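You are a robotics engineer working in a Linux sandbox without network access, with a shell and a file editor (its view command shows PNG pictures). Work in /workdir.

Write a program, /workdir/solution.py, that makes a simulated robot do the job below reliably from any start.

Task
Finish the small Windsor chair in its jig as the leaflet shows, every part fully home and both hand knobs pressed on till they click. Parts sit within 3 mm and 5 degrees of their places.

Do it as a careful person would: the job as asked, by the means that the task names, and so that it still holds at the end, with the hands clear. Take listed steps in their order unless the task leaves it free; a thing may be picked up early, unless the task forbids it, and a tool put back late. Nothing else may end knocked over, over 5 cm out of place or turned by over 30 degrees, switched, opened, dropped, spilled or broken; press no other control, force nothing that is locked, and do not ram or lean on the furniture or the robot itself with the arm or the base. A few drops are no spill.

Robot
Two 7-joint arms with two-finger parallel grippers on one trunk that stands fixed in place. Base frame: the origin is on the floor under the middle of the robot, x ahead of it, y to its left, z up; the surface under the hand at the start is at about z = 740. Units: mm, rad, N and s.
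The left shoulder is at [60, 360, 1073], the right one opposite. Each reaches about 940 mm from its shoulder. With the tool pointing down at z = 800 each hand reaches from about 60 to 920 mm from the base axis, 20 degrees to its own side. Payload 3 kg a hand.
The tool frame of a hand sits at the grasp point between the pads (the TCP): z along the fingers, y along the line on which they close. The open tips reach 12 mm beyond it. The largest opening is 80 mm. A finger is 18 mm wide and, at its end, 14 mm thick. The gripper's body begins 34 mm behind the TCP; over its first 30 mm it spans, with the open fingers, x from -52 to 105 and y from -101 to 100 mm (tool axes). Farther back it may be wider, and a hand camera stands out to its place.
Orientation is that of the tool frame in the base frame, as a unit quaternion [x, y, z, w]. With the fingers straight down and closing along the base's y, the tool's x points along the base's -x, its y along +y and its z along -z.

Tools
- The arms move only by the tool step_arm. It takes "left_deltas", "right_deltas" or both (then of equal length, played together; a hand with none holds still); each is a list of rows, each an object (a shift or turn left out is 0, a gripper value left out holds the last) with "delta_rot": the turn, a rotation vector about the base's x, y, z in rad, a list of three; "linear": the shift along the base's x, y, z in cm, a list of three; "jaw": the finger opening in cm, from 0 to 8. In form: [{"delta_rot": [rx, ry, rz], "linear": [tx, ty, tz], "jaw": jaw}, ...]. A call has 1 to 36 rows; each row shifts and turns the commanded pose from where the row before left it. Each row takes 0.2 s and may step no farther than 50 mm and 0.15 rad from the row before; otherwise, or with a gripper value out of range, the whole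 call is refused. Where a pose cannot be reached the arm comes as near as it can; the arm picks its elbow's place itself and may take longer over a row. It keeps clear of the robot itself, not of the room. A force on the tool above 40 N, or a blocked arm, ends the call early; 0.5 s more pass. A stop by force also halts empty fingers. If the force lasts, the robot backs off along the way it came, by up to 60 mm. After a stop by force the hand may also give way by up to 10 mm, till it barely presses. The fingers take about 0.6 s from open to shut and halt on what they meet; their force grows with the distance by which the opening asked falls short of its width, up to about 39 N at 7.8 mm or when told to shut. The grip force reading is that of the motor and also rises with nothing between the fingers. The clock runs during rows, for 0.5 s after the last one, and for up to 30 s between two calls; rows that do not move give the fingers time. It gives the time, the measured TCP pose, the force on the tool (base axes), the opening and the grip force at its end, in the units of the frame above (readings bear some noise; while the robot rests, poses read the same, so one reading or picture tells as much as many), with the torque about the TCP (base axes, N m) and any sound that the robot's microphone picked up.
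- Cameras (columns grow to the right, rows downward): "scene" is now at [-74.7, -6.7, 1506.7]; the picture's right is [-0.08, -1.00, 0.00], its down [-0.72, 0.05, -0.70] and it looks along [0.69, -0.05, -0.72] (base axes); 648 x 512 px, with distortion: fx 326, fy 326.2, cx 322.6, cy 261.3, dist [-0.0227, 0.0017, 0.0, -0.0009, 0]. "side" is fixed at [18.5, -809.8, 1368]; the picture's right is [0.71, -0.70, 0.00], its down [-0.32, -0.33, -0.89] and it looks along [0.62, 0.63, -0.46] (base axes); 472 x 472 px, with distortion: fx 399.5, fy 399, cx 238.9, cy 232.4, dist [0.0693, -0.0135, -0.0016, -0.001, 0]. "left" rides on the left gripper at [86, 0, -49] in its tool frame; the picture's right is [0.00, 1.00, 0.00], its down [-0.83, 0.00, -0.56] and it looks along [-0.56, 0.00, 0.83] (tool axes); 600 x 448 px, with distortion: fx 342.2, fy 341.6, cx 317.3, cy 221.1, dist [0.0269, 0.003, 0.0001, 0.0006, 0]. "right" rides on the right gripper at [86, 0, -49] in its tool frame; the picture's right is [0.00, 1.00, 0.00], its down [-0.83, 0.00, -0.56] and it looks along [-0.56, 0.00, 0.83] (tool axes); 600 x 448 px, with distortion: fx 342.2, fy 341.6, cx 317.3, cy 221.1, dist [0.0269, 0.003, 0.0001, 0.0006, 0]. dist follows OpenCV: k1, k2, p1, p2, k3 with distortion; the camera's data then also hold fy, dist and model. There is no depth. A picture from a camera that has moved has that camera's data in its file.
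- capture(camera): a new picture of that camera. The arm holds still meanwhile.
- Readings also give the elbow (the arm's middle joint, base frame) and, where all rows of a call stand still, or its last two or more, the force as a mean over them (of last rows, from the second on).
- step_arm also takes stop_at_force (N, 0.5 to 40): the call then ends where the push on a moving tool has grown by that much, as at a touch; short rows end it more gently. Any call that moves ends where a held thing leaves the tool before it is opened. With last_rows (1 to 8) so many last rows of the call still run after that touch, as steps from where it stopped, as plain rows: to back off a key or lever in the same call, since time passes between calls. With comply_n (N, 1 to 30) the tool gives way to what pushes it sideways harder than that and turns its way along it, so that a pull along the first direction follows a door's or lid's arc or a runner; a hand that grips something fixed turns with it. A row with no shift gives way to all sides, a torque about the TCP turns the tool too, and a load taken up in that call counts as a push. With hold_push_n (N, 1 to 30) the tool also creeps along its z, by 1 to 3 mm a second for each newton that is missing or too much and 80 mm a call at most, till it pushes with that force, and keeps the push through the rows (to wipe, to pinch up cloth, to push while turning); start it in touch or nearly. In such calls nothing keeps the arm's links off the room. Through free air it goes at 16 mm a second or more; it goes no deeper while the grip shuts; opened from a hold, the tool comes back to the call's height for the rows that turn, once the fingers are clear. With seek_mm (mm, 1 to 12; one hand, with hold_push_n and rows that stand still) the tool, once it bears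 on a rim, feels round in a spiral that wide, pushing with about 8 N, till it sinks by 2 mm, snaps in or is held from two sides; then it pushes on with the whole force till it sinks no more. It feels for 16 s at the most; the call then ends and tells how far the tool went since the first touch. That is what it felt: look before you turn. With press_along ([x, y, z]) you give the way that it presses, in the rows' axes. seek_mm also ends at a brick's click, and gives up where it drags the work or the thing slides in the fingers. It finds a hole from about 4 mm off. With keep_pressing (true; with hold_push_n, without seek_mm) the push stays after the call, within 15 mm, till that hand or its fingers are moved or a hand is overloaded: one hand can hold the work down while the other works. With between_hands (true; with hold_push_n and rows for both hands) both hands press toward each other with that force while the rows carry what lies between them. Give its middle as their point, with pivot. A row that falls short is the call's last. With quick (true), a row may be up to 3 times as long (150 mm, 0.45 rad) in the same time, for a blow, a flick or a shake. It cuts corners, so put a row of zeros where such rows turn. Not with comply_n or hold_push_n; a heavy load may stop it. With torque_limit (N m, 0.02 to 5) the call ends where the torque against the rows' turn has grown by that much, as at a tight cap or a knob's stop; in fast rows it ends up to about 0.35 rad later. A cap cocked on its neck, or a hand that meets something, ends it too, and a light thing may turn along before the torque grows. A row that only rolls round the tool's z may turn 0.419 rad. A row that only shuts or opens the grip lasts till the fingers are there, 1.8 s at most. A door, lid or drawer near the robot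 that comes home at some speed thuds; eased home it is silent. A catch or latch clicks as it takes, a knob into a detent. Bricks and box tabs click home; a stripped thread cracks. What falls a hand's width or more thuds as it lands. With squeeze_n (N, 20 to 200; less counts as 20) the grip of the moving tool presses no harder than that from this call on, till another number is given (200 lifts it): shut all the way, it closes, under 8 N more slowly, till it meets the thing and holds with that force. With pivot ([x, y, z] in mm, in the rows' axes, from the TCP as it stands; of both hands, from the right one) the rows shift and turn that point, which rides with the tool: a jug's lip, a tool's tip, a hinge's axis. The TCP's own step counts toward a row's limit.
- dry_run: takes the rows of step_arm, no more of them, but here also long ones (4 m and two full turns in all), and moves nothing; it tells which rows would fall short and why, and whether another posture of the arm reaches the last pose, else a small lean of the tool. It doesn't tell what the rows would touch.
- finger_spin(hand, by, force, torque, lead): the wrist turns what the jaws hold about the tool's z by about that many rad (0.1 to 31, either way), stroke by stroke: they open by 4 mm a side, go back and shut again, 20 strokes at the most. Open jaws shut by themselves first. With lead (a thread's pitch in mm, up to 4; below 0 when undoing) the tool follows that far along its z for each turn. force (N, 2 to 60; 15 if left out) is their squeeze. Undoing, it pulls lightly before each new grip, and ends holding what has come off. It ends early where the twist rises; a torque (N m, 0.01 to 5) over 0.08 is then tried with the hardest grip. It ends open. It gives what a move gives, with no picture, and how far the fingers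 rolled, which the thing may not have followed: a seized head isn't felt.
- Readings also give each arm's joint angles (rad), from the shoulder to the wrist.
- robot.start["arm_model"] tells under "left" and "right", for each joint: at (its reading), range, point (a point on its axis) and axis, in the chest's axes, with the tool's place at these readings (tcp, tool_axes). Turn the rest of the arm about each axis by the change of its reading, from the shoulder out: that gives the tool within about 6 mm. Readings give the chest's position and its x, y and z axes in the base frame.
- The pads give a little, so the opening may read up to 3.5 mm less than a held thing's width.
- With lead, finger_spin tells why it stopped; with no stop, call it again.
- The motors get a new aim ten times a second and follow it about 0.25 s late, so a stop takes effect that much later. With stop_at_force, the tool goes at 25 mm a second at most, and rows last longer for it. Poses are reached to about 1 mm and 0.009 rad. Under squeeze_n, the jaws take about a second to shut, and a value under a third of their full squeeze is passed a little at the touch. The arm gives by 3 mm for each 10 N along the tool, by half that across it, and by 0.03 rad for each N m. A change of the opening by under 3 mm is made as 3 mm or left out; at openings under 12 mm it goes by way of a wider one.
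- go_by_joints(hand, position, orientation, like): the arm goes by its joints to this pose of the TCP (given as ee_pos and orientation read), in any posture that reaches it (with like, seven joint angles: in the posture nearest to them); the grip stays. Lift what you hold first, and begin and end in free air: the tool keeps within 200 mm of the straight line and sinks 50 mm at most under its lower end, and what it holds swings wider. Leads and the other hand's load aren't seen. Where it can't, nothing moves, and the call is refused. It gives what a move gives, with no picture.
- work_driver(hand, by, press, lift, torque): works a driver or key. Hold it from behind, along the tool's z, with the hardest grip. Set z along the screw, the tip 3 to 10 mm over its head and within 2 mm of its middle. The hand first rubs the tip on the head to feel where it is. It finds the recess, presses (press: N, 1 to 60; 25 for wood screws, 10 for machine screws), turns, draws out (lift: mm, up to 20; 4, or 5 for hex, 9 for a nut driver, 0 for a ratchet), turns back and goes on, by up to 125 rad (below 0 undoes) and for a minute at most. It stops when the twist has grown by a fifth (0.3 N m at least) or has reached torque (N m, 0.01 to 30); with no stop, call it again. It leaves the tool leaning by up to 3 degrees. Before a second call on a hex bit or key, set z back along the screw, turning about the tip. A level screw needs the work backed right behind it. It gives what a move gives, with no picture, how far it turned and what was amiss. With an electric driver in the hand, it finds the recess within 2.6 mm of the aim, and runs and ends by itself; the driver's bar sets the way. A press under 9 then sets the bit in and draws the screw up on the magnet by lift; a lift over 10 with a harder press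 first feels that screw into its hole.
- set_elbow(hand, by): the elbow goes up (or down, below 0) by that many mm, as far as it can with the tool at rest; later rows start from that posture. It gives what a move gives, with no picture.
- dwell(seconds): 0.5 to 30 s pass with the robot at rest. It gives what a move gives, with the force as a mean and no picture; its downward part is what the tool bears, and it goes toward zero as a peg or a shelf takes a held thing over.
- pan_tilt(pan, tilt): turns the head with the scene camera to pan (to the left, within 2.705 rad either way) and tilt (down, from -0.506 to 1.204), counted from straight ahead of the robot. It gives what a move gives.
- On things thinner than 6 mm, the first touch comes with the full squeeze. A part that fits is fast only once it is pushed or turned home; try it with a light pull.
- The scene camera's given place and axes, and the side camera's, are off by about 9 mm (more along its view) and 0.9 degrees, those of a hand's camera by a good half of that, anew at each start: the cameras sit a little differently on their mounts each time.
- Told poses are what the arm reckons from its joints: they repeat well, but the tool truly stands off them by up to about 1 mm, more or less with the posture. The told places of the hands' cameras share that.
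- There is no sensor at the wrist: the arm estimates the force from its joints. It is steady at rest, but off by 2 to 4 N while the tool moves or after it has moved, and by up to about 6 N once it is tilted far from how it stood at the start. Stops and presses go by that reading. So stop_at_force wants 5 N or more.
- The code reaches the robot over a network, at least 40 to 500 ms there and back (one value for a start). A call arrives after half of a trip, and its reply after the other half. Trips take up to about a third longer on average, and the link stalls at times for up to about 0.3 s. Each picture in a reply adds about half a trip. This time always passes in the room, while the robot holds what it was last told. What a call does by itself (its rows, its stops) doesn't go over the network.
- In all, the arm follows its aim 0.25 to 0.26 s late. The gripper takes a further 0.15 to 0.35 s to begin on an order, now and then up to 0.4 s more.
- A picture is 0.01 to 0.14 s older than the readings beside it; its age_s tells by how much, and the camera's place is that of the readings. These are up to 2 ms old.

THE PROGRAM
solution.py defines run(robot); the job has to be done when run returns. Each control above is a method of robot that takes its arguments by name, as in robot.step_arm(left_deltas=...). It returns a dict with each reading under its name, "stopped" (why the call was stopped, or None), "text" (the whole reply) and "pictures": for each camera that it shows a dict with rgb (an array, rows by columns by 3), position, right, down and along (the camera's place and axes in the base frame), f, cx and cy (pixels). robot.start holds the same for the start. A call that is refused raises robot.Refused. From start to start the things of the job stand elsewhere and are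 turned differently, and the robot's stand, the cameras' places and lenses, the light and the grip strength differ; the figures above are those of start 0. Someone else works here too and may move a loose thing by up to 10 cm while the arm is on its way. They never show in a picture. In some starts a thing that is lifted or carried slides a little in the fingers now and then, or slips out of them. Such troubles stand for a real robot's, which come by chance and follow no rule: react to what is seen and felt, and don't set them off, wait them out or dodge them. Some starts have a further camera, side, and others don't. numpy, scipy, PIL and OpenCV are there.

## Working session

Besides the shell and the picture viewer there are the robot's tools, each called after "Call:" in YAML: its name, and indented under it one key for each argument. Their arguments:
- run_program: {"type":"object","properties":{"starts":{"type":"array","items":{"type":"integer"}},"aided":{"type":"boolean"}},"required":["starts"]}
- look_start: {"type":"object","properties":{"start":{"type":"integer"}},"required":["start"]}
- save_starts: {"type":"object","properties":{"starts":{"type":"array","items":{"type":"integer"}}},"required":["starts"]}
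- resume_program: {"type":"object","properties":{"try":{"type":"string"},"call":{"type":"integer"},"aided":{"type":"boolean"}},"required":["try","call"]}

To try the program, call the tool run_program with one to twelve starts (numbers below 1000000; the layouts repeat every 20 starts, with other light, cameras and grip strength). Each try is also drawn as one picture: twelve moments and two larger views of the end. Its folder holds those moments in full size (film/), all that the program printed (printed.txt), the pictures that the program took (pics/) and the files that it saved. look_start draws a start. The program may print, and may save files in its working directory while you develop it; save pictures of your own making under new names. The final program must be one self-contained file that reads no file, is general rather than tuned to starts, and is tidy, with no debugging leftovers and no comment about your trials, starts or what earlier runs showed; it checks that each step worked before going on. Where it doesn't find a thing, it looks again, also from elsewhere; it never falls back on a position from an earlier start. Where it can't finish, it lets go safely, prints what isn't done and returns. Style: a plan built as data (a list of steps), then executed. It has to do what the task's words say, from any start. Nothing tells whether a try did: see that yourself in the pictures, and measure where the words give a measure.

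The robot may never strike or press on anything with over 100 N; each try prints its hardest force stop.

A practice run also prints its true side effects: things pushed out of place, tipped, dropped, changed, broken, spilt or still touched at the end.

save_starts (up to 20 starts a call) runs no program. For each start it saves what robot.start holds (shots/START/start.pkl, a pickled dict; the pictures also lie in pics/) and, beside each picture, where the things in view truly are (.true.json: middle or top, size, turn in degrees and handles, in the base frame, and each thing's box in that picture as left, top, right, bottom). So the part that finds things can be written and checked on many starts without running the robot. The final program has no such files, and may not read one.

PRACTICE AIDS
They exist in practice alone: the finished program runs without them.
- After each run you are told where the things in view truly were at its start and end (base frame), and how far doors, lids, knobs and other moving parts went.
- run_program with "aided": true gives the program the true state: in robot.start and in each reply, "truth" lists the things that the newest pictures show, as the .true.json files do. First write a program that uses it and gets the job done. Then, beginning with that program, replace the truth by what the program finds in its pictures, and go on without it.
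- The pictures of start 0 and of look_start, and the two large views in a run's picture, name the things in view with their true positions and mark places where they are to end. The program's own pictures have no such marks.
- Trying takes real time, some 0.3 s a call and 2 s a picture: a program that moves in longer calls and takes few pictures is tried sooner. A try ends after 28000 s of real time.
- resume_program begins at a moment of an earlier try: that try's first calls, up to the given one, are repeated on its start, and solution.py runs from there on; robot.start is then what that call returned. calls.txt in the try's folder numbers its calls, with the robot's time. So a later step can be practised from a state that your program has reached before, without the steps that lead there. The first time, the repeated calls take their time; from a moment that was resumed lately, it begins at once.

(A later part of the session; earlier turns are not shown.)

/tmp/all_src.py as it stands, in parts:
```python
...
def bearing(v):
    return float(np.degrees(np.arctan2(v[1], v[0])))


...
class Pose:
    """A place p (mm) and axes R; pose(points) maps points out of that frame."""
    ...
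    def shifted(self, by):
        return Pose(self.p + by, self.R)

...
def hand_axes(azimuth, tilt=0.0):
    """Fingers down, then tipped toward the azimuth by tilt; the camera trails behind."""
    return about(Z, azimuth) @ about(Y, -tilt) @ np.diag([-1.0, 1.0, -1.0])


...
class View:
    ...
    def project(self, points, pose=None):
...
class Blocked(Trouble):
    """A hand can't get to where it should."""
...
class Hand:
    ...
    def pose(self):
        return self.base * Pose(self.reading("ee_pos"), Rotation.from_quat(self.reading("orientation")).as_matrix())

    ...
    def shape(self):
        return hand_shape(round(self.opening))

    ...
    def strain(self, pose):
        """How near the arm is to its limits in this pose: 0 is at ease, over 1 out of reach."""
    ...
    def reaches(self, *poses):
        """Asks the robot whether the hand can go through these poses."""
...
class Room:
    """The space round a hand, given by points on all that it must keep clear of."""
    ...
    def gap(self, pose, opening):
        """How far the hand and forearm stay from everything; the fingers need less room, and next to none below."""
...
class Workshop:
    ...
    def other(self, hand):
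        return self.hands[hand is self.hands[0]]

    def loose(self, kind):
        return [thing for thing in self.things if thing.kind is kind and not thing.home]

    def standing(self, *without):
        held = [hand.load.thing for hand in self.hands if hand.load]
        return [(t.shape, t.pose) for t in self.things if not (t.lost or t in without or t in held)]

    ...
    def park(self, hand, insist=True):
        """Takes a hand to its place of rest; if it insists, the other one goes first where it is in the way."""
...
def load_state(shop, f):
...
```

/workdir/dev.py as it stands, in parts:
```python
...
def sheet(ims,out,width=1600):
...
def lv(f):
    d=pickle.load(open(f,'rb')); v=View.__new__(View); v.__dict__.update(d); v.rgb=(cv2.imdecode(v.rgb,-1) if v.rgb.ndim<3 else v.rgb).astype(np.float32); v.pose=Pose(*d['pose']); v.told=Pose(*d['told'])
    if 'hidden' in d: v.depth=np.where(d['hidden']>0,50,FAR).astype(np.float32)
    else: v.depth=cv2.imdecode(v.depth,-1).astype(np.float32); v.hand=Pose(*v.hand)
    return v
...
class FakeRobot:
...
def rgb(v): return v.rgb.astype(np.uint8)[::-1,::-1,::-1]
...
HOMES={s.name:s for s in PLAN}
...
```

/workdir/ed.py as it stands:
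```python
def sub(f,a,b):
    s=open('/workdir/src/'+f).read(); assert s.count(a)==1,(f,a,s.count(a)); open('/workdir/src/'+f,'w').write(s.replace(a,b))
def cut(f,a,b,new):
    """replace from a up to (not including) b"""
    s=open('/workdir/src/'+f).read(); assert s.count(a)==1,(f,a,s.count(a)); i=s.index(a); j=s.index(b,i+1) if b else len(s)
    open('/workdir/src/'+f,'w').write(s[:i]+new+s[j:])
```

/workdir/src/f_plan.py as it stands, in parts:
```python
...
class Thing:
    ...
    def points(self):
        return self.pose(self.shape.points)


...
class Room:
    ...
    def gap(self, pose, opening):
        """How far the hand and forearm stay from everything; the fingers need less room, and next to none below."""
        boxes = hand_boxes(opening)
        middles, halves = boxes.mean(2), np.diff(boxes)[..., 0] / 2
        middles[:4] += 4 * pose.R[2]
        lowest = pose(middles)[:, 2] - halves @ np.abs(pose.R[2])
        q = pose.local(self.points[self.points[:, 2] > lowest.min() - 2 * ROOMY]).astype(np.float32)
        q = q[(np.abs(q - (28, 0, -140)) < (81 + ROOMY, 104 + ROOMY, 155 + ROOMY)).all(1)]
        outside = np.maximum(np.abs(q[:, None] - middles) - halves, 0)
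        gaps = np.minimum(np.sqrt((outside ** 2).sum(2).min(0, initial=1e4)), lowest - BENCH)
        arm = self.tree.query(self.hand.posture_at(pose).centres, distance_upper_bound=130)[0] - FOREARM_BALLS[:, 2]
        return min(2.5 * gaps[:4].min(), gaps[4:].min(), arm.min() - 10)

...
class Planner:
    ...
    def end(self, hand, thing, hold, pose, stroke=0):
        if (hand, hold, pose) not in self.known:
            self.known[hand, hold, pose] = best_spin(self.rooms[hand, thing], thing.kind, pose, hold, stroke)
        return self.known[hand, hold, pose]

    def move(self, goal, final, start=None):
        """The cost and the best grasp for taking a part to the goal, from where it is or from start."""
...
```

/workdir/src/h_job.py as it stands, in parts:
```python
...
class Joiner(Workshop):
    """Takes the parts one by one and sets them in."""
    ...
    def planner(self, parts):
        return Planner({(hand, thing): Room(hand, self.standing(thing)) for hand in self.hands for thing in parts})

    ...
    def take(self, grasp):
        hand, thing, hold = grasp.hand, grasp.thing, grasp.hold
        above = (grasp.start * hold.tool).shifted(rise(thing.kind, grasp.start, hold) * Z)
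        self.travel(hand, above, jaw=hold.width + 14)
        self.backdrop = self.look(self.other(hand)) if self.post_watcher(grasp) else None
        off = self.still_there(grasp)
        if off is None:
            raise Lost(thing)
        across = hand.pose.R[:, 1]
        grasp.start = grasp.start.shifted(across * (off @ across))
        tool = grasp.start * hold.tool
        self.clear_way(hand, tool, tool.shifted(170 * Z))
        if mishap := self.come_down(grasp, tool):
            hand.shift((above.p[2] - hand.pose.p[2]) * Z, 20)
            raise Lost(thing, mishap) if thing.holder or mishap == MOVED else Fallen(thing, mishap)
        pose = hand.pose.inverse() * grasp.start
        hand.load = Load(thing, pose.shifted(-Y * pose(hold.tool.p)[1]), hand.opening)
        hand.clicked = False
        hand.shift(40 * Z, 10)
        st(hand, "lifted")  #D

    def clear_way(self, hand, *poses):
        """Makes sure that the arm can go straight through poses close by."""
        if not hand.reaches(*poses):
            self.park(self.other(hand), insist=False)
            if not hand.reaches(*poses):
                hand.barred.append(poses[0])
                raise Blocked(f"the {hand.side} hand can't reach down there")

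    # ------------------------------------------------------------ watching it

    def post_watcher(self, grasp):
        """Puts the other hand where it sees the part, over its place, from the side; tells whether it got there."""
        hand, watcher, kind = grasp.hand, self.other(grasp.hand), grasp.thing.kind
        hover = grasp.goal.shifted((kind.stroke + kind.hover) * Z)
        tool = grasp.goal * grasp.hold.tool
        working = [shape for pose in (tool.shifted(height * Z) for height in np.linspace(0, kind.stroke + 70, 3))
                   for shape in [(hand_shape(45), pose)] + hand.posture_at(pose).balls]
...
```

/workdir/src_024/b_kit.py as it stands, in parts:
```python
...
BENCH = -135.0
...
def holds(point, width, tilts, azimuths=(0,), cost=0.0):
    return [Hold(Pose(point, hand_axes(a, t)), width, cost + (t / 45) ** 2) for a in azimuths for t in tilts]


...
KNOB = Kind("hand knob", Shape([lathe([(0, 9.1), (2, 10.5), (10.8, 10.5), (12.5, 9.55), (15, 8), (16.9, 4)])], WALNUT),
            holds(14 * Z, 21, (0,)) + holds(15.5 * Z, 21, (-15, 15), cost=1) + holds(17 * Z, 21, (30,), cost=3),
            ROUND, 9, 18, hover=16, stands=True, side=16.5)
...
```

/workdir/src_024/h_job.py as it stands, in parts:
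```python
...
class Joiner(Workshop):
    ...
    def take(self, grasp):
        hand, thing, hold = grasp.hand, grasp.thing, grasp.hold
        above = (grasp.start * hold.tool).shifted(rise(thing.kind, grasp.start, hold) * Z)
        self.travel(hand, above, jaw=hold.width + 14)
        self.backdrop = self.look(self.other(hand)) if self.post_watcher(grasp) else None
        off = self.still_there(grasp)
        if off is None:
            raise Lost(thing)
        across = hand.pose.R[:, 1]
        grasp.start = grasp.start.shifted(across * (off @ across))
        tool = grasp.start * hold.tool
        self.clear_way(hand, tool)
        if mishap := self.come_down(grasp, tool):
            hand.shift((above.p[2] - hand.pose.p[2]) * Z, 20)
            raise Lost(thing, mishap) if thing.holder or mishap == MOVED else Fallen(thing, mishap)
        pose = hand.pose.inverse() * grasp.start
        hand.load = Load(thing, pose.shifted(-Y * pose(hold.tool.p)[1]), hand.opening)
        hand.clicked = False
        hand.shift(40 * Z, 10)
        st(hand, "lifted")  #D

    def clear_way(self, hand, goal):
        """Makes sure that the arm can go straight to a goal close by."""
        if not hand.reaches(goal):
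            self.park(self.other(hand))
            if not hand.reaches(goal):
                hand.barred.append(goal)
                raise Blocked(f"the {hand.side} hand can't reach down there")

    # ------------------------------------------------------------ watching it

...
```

```bash
cd /workdir && for s in 208 215; do echo "-- $s"; n=$(grep -n "RETRY" runs/025_start$s/log.txt | head -1 | cut -d: -f1); sed -n "$((n-6)),\$p" runs/025_start$s/log.txt | grep -v "^  File\|^    \|elbow\| seek " | cut -c1-200 | head -32; done; python stats.py 025 | cut -c1-230
```

```text
-- 208
[369 535s cpu60] before grip 0.92 [ 0.1  -1.45 -0.09] p369
[374 542s cpu60] gripped left [ -4.83 364.99 -66.57] F [-0.19  2.5  -1.8 ] T [-0.17  0.04  0.02] open 10.60
[375 544s cpu60] lifted left [ -5.52 365.59 -26.27] F [-1.4  1.2 -1.2] T [ 0.01 -0.14 -0.29] open 10.60
[377 550s cpu61]   ! left step_arm [-35.77  97.57 124.04] F [-0.8  1.6 -0.3] open 0.00 ['heard: thud', 'stopped in row 18 (left hand): the held thing left the tool; the commanded pose is now the measu
[377 550s cpu61] RETRY short spindle 1 of 4 the short spindle slipped out of the fingers
[377 550s cpu61] STATE retry
[391 570s cpu63] FALLEN? 0.77 [ -19.6  177.2 -127.4] yaw 177.3 lean [56.4 10.3] ['p388', 'p391']
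[397 578s cpu64] FALLEN close 0.78 [ -19.   176.5 -128.7] yaw -140.5 lean [56.4 10.3] ['p394', 'p397']
[403 587s cpu64] inspect short spindle 0.85 [ -18.9  176.4 -129.1] yaw 179.5 lean [56.4 10.1] [ 0.15 -0.16 -0.34] ['p400', 'p403']
[403 587s cpu68] TROUBLE Traceback (most recent call last):
<run_path>.Hopeless: neither hand can take the short spindle to its place

[403 587s cpu68] STATE 99
-- 215
[139 186s cpu32] STATE 1
[139 186s cpu32] == wedge 2 of 4 right cost 1.89 tilt 0 [ 0.  0. 29.] az 1 0 
[146 194s cpu32] before grip 0.85 [0.94 0.32 0.26] p146
[153 202s cpu32] gripped right [-153.92  290.64 -100.82] F [-0.3  0.5  0.9] T [-0.02 -0.14  0.14] open 13.30
[154 204s cpu32] lifted right [-153.51  290.83  -60.62] F [ 1.2  1.2 -0.3] T [-0.11  0.05  0.05] open 13.30
[156 207s cpu33]   ! right step_arm [-94.31 212.28  59.97] F [-0.09  1.8  -0.7 ] open 0.00 ['heard: thud', 'stopped in row 8 (right hand): the held thing left the tool; the commanded pose is now the m
[156 207s cpu33] RETRY wedge 2 of 4 the wedge slipped out of the fingers
[156 207s cpu33] STATE retry
[165 224s cpu34] FALLEN? 0.64 [ -71.1  126.9 -127.3] yaw 176.6 lean [-57.2  -0.2] ['p162', 'p165']
[179 255s cpu42] FALLEN close 0.50 [ -83.5  124.2 -123.9] yaw 144.7 lean [-51.8  24.2] ['p170', 'p179']
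[179 255s cpu42] FALLEN? 0.62 [-25.7  34.6  -1.5] yaw 136.9 lean [-42.4  38.4] ['p162', 'p165']
[191 275s cpu46] FALLEN close 0.52 [-49.3  45.9   0.6] yaw 32.3 lean [48.8 29.8] ['p188', 'p191']
[191 275s cpu46] FALLEN? 0.60 [-225.9  119.5 -135.4] yaw -92.1 lean [  0.4 -57.2] ['p162', 'p165']
[197 281s cpu47] FALLEN close 0.62 [-225.3   60.7 -139. ] yaw -100.8 lean [ -1.9 -57.2] ['p194', 'p197']
[204 289s cpu48] inspect wedge 0.61 [-226.4   60.7 -135.2] yaw -92.3 lean [ -0.8 -57.2] [-1.1  -0.05  3.73] ['p200', 'p204']
[204 289s cpu49] == wedge 2 of 4 left cost 11.76 tilt 52 [-12.9    0.    26.73] az -91 -180 
[212 298s cpu49] before grip 0.51 [-0.09 -0.38  0.1 ] p212
[219 304s cpu49] before grip 0.30 [-1.56  0.53 -0.18] p219
[220 306s cpu49] RETRY wedge 2 of 4 the wedge isn't where it was
[220 306s cpu49] STATE retry
[230 318s cpu51] FALLEN? 0.64 [ -70.7  126.1 -124.6] yaw 175.6 lean [-57.2   0.7] ['p225', 'p230']
[242 347s cpu60] FALLEN close 0.58 [ -80.6  121.7 -126. ] yaw 156.5 lean [-52.4  23. ] ['p235', 'p242']
[242 347s cpu60] FALLEN? 0.58 [-53.7 -30.6   1.1] yaw -59.1 lean [ 30.  -48.7] ['p225', 'p230']
[252 365s cpu64] FALLEN close 0.48 [-40.4 -40.1  -2. ] yaw -87.1 lean [  4.5 -57. ] ['p249', 'p252']
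[252 365s cpu64] FALLEN? 0.52 [-273.5  103.  -132.6] yaw -95.7 lean [ -5.9 -56.9] ['p225', 'p230']
[262 378s cpu65] FALLEN close 0.48 [-231.6   62.4 -131.7] yaw 70.5 lean [12.1 55.9] ['p259', 'p262']
[294 417s cpu71] FALLEN? 0.58 [ -69.1  125.4 -132.4] yaw 178.9 lean [-57.2   2. ] ['p225', 'p230', 'p269', 'p272', 'p275', 'p278', 'p283', 'p286', 'p289', 'p292']
[305 448s cpu80] FALLEN close 0.50 [ -81.4  122.7 -124.9] yaw 138.9 lean [-52.9  21.9] ['p299', 'p305']
[305 448s cpu80] FALLEN? 0.57 [ 40.9 -46.2   1.8] yaw 72.2 lean [15.9 55. ] ['p225', 'p230', 'p269', 'p272', 'p275', 'p278', 'p283', 'p286', 'p289', 'p292']
[316 469s cpu84] FALLEN close 0.53 [ 46.2 -45.9   1.6] yaw 79.4 lean [ 0.4 57.2] ['p311', 'p316']
[316 469s cpu84] FALLEN? 0.55 [ -57.6  -60.1 -125.7] yaw -116.4 lean [-25.  -51.5] ['p225', 'p230', 'p269', 'p272', 'p275', 'p278', 'p283', 'p286', 'p289', 'p292']
[323 478s cpu87] FALLEN close 0.45 [-74.1 -88.4   2.6] yaw 75.0 lean [-3.7 57.1] ['p320', 'p323']
025_start209 wedge 2 of 4 left cost [138 1 1.0 [-0.22  0.16  0.9   0.02 -2.04  0.18]
025_start212 long spindle 1 of 5 ri [240 3 0.89 [-0.51  0.2   2.04 -0.02  0.11 -0.  ]
025_start213 hand knob 1 of 2 right [577 7 0.93 [-0.68  1.05  0.11 -0.43  2.08 -0.  ]
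025_start213 crest rail right cost  [649 8 0.74 [ 1.32  3.28  0.88  0.41  0.52 -0.69]
025_start214 wedge 1 of 4 right cos [114 1 0.93 [-0.67  0.85  1.06  0.11 -3.13 -0.01]
025_start215 wedge 1 of 4 right cos [115 1 0.95 [-0.04 -0.01  0.94 -0.55 -2.54  0.69]
025_start218 wedge 2 of 4 right cos [141 1 0.98 [ 0.29  0.72  0.33  0.35 -2.2  -0.27]
025_start218 wedge 3 of 4 right cos [170 1 0.96 [ 0.08  0.75  0.86 -0.05 -2.26 -0.21]
025_start218 wedge 4 of 4 right cos [198 2 0.97 [-0.24  0.06  0.65 -0.18 -2.08  0.05]
wedge 47 share [0.85 0.93 0.98 1.   1.  ] low [-1.13 -0.71 -0.1   0.71 12.85] push [-1.25 -1.08 -0.38  0.42 12.35] 
   set [0.81 0.9  0.94 0.96 1.  ] offz [-0.71 -0.53 -0.09  0.3   0.76] offxy [0.12 0.18 0.44 0.86 1.82]
long spindle 55 share [0.67 0.8  0.92 0.97 1.  ] low [-1.52 -0.28  0.22  0.92  2.13] push [-1.62 -0.39  0.13  0.81  1.63] 
   set [0.61 0.8  0.91 0.96 0.97] offz [-1.78 -1.14 -0.62 -0.04  0.5 ] offxy [0.04 0.35 0.55 0.9  1.08]
short spindle 41 share [0.8  0.81 0.88 0.95 0.98] low [-1.36 -0.39  0.21 16.43 18.57] push [-1.65 -1.12 -0.2   0.9  17.32] 
   set [0.67 0.75 0.84 0.9  0.91] offz [-0.46 -0.02  0.47  0.99  1.28] offxy [0.1  0.15 0.41 0.65 1.17]
arm post 20 share [0.78 0.83 0.91 0.94 0.96] low [-0.74 -0.62  0.26 16.52 16.56] push [-0.99 -0.85 -0.3   0.05  3.36] 
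   set [0.71 0.83 0.89 0.93 0.94] offz [-0.59 -0.48 -0.1   0.15  0.25] offxy [0.05 0.29 0.45 0.6  0.84]
arm rail 11 share [0.81 0.82 0.85 0.88 0.9 ] low [-0.65 -0.63 -0.29  0.32  0.79] push [-0.95 -0.94 -0.66  0.09  0.32] 
   set [0.78 0.79 0.82 0.87 0.87] offz [-0.66 -0.28 -0.09  0.84  0.96] offxy [0.19 0.2  0.57 0.77 0.78]
hand knob 15 share [0.62 0.78 0.94 0.98 0.99] low [0.85 0.96 1.33 1.55 1.57] push [-1.95 -1.59 -1.29 -0.55  0.12] 
   set [0.77 0.8  0.88 0.95 0.96] offz [-0.54 -0.3   0.33  0.56  0.75] offxy [0.26 0.31 0.58 0.76 0.93]
crest rail 5 share [0.71 0.71 0.82 0.91 0.91] low [-0.1   0.01  0.3   0.62  0.81] push [-1.41 -1.3  -0.79 -0.53 -0.53] 
   set [0.65 0.7  0.83 0.89 0.91] offz [-0.71 -0.59 -0.09  0.21  0.22] offxy [0.73 0.8  1.3  1.68 1.7 ]
```

```bash
cd /workdir && grep -h -B3 -A2 "can't reach" runs/025_start216/log.txt | cut -c1-220; cat > t.py <<'E'
from dev import *
vs=[lv(f'runs/025_start215/p{n}.pkl') for n in (162,165)]
ims=[]
for v in vs:
    im=rgb(v).copy(); u=v.project(np.array([-121,297,-133.])); u=(np.array(im.shape[1::-1])-1-u).astype(int); cv2.circle(im,tuple(u.tolist()),22,(0,255,0),1); ims.append(im)
sheet(ims,'v/a.png')
E
python t.py; grep calibrated runs/025_start215/log.txt | cut -c1-80
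```

```text
[589 741s cpu101]   dry right (row 4: the arm can't take that pose from this posture; short by 37.0  of 5 gap 100 100 strain 2.00 [-172.92 -291.2     8.  ] [ 0.01  0.23  0.09  3.03  0.1  -0.37 -0.03]
[592 747s cpu101]   elbow left 64.61 [-0.11 -0.5  -0.1   2.37 -0.05  1.28 -0.18] [-0.93  3.73 -0.07]
[593 747s cpu101]   dry right (row 4: the arm can't take that pose from this posture; short by 37.0  of 5 gap 100 100 strain 2.00 [-172.92 -291.2     8.  ] [ 0.01  0.23  0.09  3.03  0.1  -0.37 -0.03]
[593 747s cpu101] RETRY hand knob 2 of 2 the right hand can't reach down there
[593 747s cpu101] STATE retry
[596 756s cpu104]   elbow right 146.88 [-0.52 -0.52  0.24  2.37  0.13  1.28 -0.34] [2.87 9.99 0.45]
[30 30s cpu3] calibrated [462.4  48.5 876.1] yaw -0.1 lean [-0.  0.] [ 2.6   6.2
[73 75s cpu5] calibrated [461.9  51.  874.3] yaw 0.2 lean [-0.  0.] [-1.24 -0.77
```

View /workdir/v/a.png

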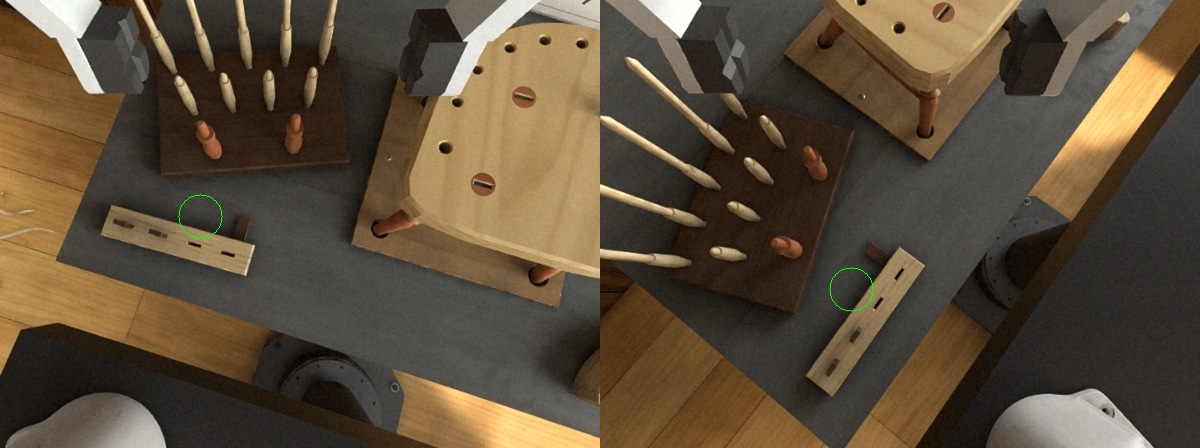

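```bash
cd /workdir && cat > t.py <<'E'
from ed import *
sub('h_job.py','self.clear_way(hand, tool, tool.shifted(170 * Z))','self.clear_way(hand, tool)')
cut('h_job.py','    def clear_way(self, hand, *poses):','    # ------------------------------------------------------------ watching','''    def clear_way(self, hand, goal):
        """Makes sure that the arm can go straight to a goal close by."""
        if not hand.reaches(goal):
            self.park(self.other(hand), insist=False)
            if not hand.reaches(goal):
                hand.barred.append(goal)
                raise Blocked(f"the {hand.side} hand can't reach down there")

''')
sub('f_plan.py','lowest - BENCH)','lowest - BENCH + 3)')
sub('b_kit.py','''holds(14 * Z, 21, (0,)) + holds(15.5 * Z, 21, (-15, 15), cost=1) + holds(17 * Z, 21, (30,), cost=3),''','''holds(14 * Z, 21, (0,)) + holds(15.5 * Z, 21, (-15, 15), cost=1) + holds((-3, 0, 16), 21, (21, 26), cost=1.5)
            + holds((-4, 0, 17), 21, (30,), cost=2.5),''')
E
python t.py; cat > t.py <<'E'
from dev import *
for s in (209,214,217,218,219):
    f=sorted(glob.glob(f'runs/025_start{s}/state*.pkl'))[-1]
    sh=Joiner(FakeRobot()); load_state(sh,f)
    for t in sh.loose(KNOB):
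        if t.pose.p[2]>0: continue
        pl=sh.planner([t]); print(s,np.round(t.pose.p),[[round(float(pl.end(h,t,hold,t.pose)[0]),1) for hold in KNOB.holds[:6]] for h in sh.hands])
        pl=sh.planner([t]); c,g=pl.move(HOMES['hand knob 2 of 2'].home,True); print('   ',c,g.hand.side,g.hold.tool.p)
for f in sorted(glob.glob('runs/024_*/log.txt'))+['runs/025_start208/log.txt']:
    L=open(f).read().split('\n')
    for k,l in enumerate(L):
        if 'Hopeless: neither' in l:
            n=int([x for x in L[k:] if 'STATE 99' in x][0][1:].split()[0]); st_=os.path.dirname(f)+'/state%03d.pkl'%n
            sh=Joiner(FakeRobot()); load_state(sh,st_)
            for t in sh.things:
                if t.fallen and not t.home: print(st_[5:],t.kind.name,np.round(t.points.mean(0)),'dir',round(bearing(t.pose.R[:,2])),'lean',round(t.pose.lean))
E
python t.py
```

```text
209 [-122.   26. -135.] [[inf, inf, inf, 3.0, 1.3, 3.2], [inf, inf, inf, 3.0, 1.4, 3.2]]
    3.425313052958813 left [-3.  0. 16.]
214 [  65. -164. -135.] [[inf, inf, inf, inf, inf, inf], [inf, inf, inf, inf, 1.2, 3.3]]
    3.4071486890723373 right [-3.  0. 16.]
217 [ -30. -151. -135.] [[inf, inf, inf, 6.2, inf, inf], [inf, inf, inf, 2.8, 2.4, 3.1]]
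    4.611923635791523 right [-3.  0. 16.]
218 [-127.   38. -135.] [[inf, inf, inf, 1.4, 1.0, 3.3], [inf, inf, inf, 1.3, 0.9, 3.2]]
    3.078706795327562 left [-3.  0. 16.]
219 [-123.   10. -135.] [[inf, inf, inf, 2.7, 1.1, 3.2], [inf, inf, inf, 2.9, 1.4, 3.3]]
    3.252805014808785 left [-3.  0. 16.]
219 [  27. -167. -135.] [[inf, inf, inf, inf, inf, inf], [inf, inf, inf, inf, 1.6, 3.3]]
    3.8189018146982976 right [-3.  0. 16.]
024_start200/state240.pkl wedge [ 114. -613. -137.] dir 178 lean 89
024_start200/state586.pkl short spindle [  54. -279. -132.] dir 0 lean 97
024_start200/state627.pkl arm post [  12.  152. -125.] dir -96 lean 85
024_start200/state667.pkl long spindle [ 234.   23. -148.] dir -122 lean 95
024_start201/state428.pkl wedge [42. 36.  6.] dir 0 lean 0
024_start201/state428.pkl short spindle [ 125.   75. -129.] dir -93 lean 90
024_start201/state581.pkl wedge [42. 36.  6.] dir 0 lean 0
024_start201/state581.pkl long spindle [ 205.   65. -132.] dir -81 lean 92
024_start201/state581.pkl arm post [-20. -88.  29.] dir 0 lean 0
024_start202/state159.pkl wedge [ -70.   53. -125.] dir 0 lean 87
024_start202/state197.pkl wedge [ -70.   53. -125.] dir 0 lean 87
024_start202/state372.pkl short spindle [  55.  155. -130.] dir 13 lean 91
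024_start202/state552.pkl long spindle [  94.  125. -131.] dir -3 lean 91
024_start203/state508.pkl long spindle [ 170.  -64. -137.] dir -75 lean 94
024_start203/state547.pkl short spindle [ -42.  134. -124.] dir -100 lean 81
024_start203/state615.pkl long spindle [ 173.   56. -132.] dir -65 lean 92
024_start204/state198.pkl wedge [ 118. -614. -136.] dir 1 lean 89
024_start204/state323.pkl long spindle [ 156.  128. -135.] dir -90 lean 93
024_start204/state372.pkl short spindle [ 155.  172. -131.] dir -91 lean 92
024_start204/state419.pkl arm post [ -35.  146. -124.] dir -55 lean 85
024_start205/state510.pkl short spindle [   7. -305. -131.] dir 92 lean 91
024_start205/state626.pkl long spindle [ 126.   23. -133.] dir -90 lean 93
024_start205/state626.pkl arm post [-20. -88.  29.] dir 0 lean 0
024_start206/state340.pkl wedge [42. 38.  1.] dir -48 lean 87
024_start206/state548.pkl long spindle [ 205.   96. -143.] dir -107 lean 94
024_start207/state129.pkl wedge [ 4. 56.  2.] dir -13 lean 87
024_start207/state168.pkl wedge [ 4. 56.  1.] dir -13 lean 87
024_start207/state462.pkl short spindle [ -56. -286. -132.] dir 99 lean 91
024_start207/state503.pkl arm post [  29. -154. -126.] dir -178 lean 91
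025_start208/state403.pkl short spindle [  21.  184. -129.] dir 10 lean 91
```

```bash
cd /workdir && cat > t.py <<'E'
from dev import *
C='''024_start200/state586 024_start200/state627 024_start200/state667 024_start201/state428 024_start201/state581 024_start202/state159 024_start202/state372 024_start202/state552 024_start203/state508 024_start203/state547 024_start203/state615 024_start204/state323 024_start204/state372 024_start204/state419 024_start205/state510 024_start205/state626 024_start206/state548 024_start207/state462 024_start207/state503 025_start208/state403'''.split()
for c in C:
    sh=Joiner(FakeRobot()); load_state(sh,f'runs/{c}.pkl')
    t=[t for t in sh.things if t.fallen and not t.home and t.pose.lean>45][0]
    L=t.shape.points[:,2].max(); d=bearing(t.pose.R[:,2]); W=t.kind.holds[0].width
    best=dict(F2=(-99,),F3=(-99,),F4=(-99,))
    for h in sh.hands:
        room=Room(h,sh.standing(t))
        for a in np.linspace(10,L-8,5):
            p=t.pose(a*Z); 
            for skew in range(-180,180,15):
                for tilt in (-45,-30,-15,0,15,25):
                    R=hand_axes(d+skew,tilt); al=min(abs(skew),180-abs(skew))
                    for fam in ('F2' if al==0 else 'F3' if al<=60 else None,'F4'):
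                        if not fam: continue
                        op=0 if fam=='F4' else 18*np.tan(np.radians(al))+W/np.cos(np.radians(al))+10
                        z=max(p[2],-131)+(5 if fam=='F4' else -4)+np.abs(R[2])@(9,0,12)
                        tool=Pose((p[0],p[1],z),R)
                        if h.strain(tool)>=1: continue
                        g=99
                        for up in (0,20,40):
                            g=min(g,room.gap(tool.shifted(up*Z),op))
                            if g<=best[fam][0]: break
                        if g>best[fam][0]: best[fam]=(round(float(g),1),h.side[0],int(a),skew,tilt)
    print(c[9:],t.kind.name[:5],np.round(t.points.mean(0)[:2]),round(d),best)
E
time python t.py
```

```text
200/state586 short [  54. -279.] 0 {'F2': (12.5, 'r', 10, 0, 25), 'F3': (17.1, 'r', 26, -30, -30), 'F4': (27.2, 'r', 10, -30, -30)}
200/state627 arm p [ 12. 152.] -96 {'F2': (11.2, 'l', 29, 0, 0), 'F3': (15.8, 'r', 10, -30, 0), 'F4': (17.7, 'r', 10, -135, -45)}
200/state667 long  [234.  23.] -122 {'F2': (0.0, 'r', 170, -180, 0), 'F3': (9.3, 'r', 170, -60, 0), 'F4': (9.3, 'r', 170, -60, 0)}
201/state428 short [125.  75.] -93 {'F2': (0.0, 'l', 10, 0, -15), 'F3': (14.3, 'l', 10, -60, 25), 'F4': (13.7, 'l', 10, -75, 25)}
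201/state581 long  [205.  65.] -81 {'F2': (15.9, 'l', 10, 0, 0), 'F3': (20.0, 'l', 10, 165, 0), 'F4': (33.6, 'l', 10, 165, -15)}
202/state159 wedge [-70.  53.] 0 {'F2': (0.0, 'l', 10, -180, -45), 'F3': (0.0, 'l', 10, -165, -45), 'F4': (0.0, 'l', 10, -180, -45)}
202/state372 short [ 55. 155.] 13 {'F2': (0.0, 'l', 10, -180, -45), 'F3': (0.0, 'l', 10, -165, -45), 'F4': (0.0, 'l', 10, -180, -45)}
202/state552 long  [ 94. 125.] -3 {'F2': (0.0, 'l', 10, -180, -45), 'F3': (8.1, 'l', 130, -165, 25), 'F4': (14.3, 'l', 130, -165, 25)}
203/state508 long  [170. -64.] -75 {'F2': (0.0, 'l', 10, 0, -30), 'F3': (0.0, 'l', 10, -135, -45), 'F4': (9.3, 'r', 170, 60, 25)}
203/state547 short [-42. 134.] -100 {'F2': (0.0, 'l', 10, -180, -45), 'F3': (0.0, 'l', 10, -60, -45), 'F4': (0.5, 'l', 26, -15, 25)}
203/state615 long  [173.  56.] -65 {'F2': (0.0, 'l', 10, 0, -30), 'F3': (21.1, 'l', 10, -60, 15), 'F4': (26.1, 'l', 10, -105, 15)}
204/state323 long  [156. 128.] -90 {'F2': (-0.3, 'r', 170, -180, 25), 'F3': (0.0, 'l', 10, -120, -45), 'F4': (1.7, 'l', 50, 60, 25)}
204/state372 short [155. 172.] -91 {'F2': (-99,), 'F3': (0.0, 'l', 10, -120, -45), 'F4': (3.8, 'l', 43, 60, 15)}
204/state419 arm p [-35. 146.] -55 {'F2': (7.7, 'r', 29, -180, -45), 'F3': (20.3, 'l', 10, -30, 15), 'F4': (25.5, 'l', 10, -30, 15)}
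205/state510 short [   7. -305.] 92 {'F2': (10.6, 'r', 43, 0, -15), 'F3': (14.9, 'r', 26, -150, -30), 'F4': (20.8, 'r', 26, -90, -30)}
205/state626 long  [126.  23.] -90 {'F2': (0.0, 'l', 10, 0, -15), 'F3': (0.0, 'l', 10, -135, -45), 'F4': (7.9, 'r', 10, -75, 25)}
206/state548 long  [205.  96.] -107 {'F2': (-57.8, 'r', 170, -180, 25), 'F3': (-24.6, 'r', 170, -60, -15), 'F4': (-8.4, 'r', 170, -105, -15)}
207/state462 short [ -56. -286.] 99 {'F2': (11.7, 'r', 60, 0, -15), 'F3': (14.6, 'r', 60, -15, -15), 'F4': (21.2, 'l', 26, -90, 25)}
207/state503 arm p [  29. -154.] -178 {'F2': (0.0, 'l', 10, -180, 0), 'F3': (7.5, 'r', 48, -45, 25), 'F4': (17.4, 'r', 29, -60, 25)}
208/state403 short [ 21. 184.] 10 {'F2': (0.0, 'l', 10, -180, -45), 'F3': (0.0, 'l', 10, -165, -45), 'F4': (0.0, 'l', 10, -180, -45)}
real	1m19.762s
user	1m19.578s
sys	0m0.344s
```

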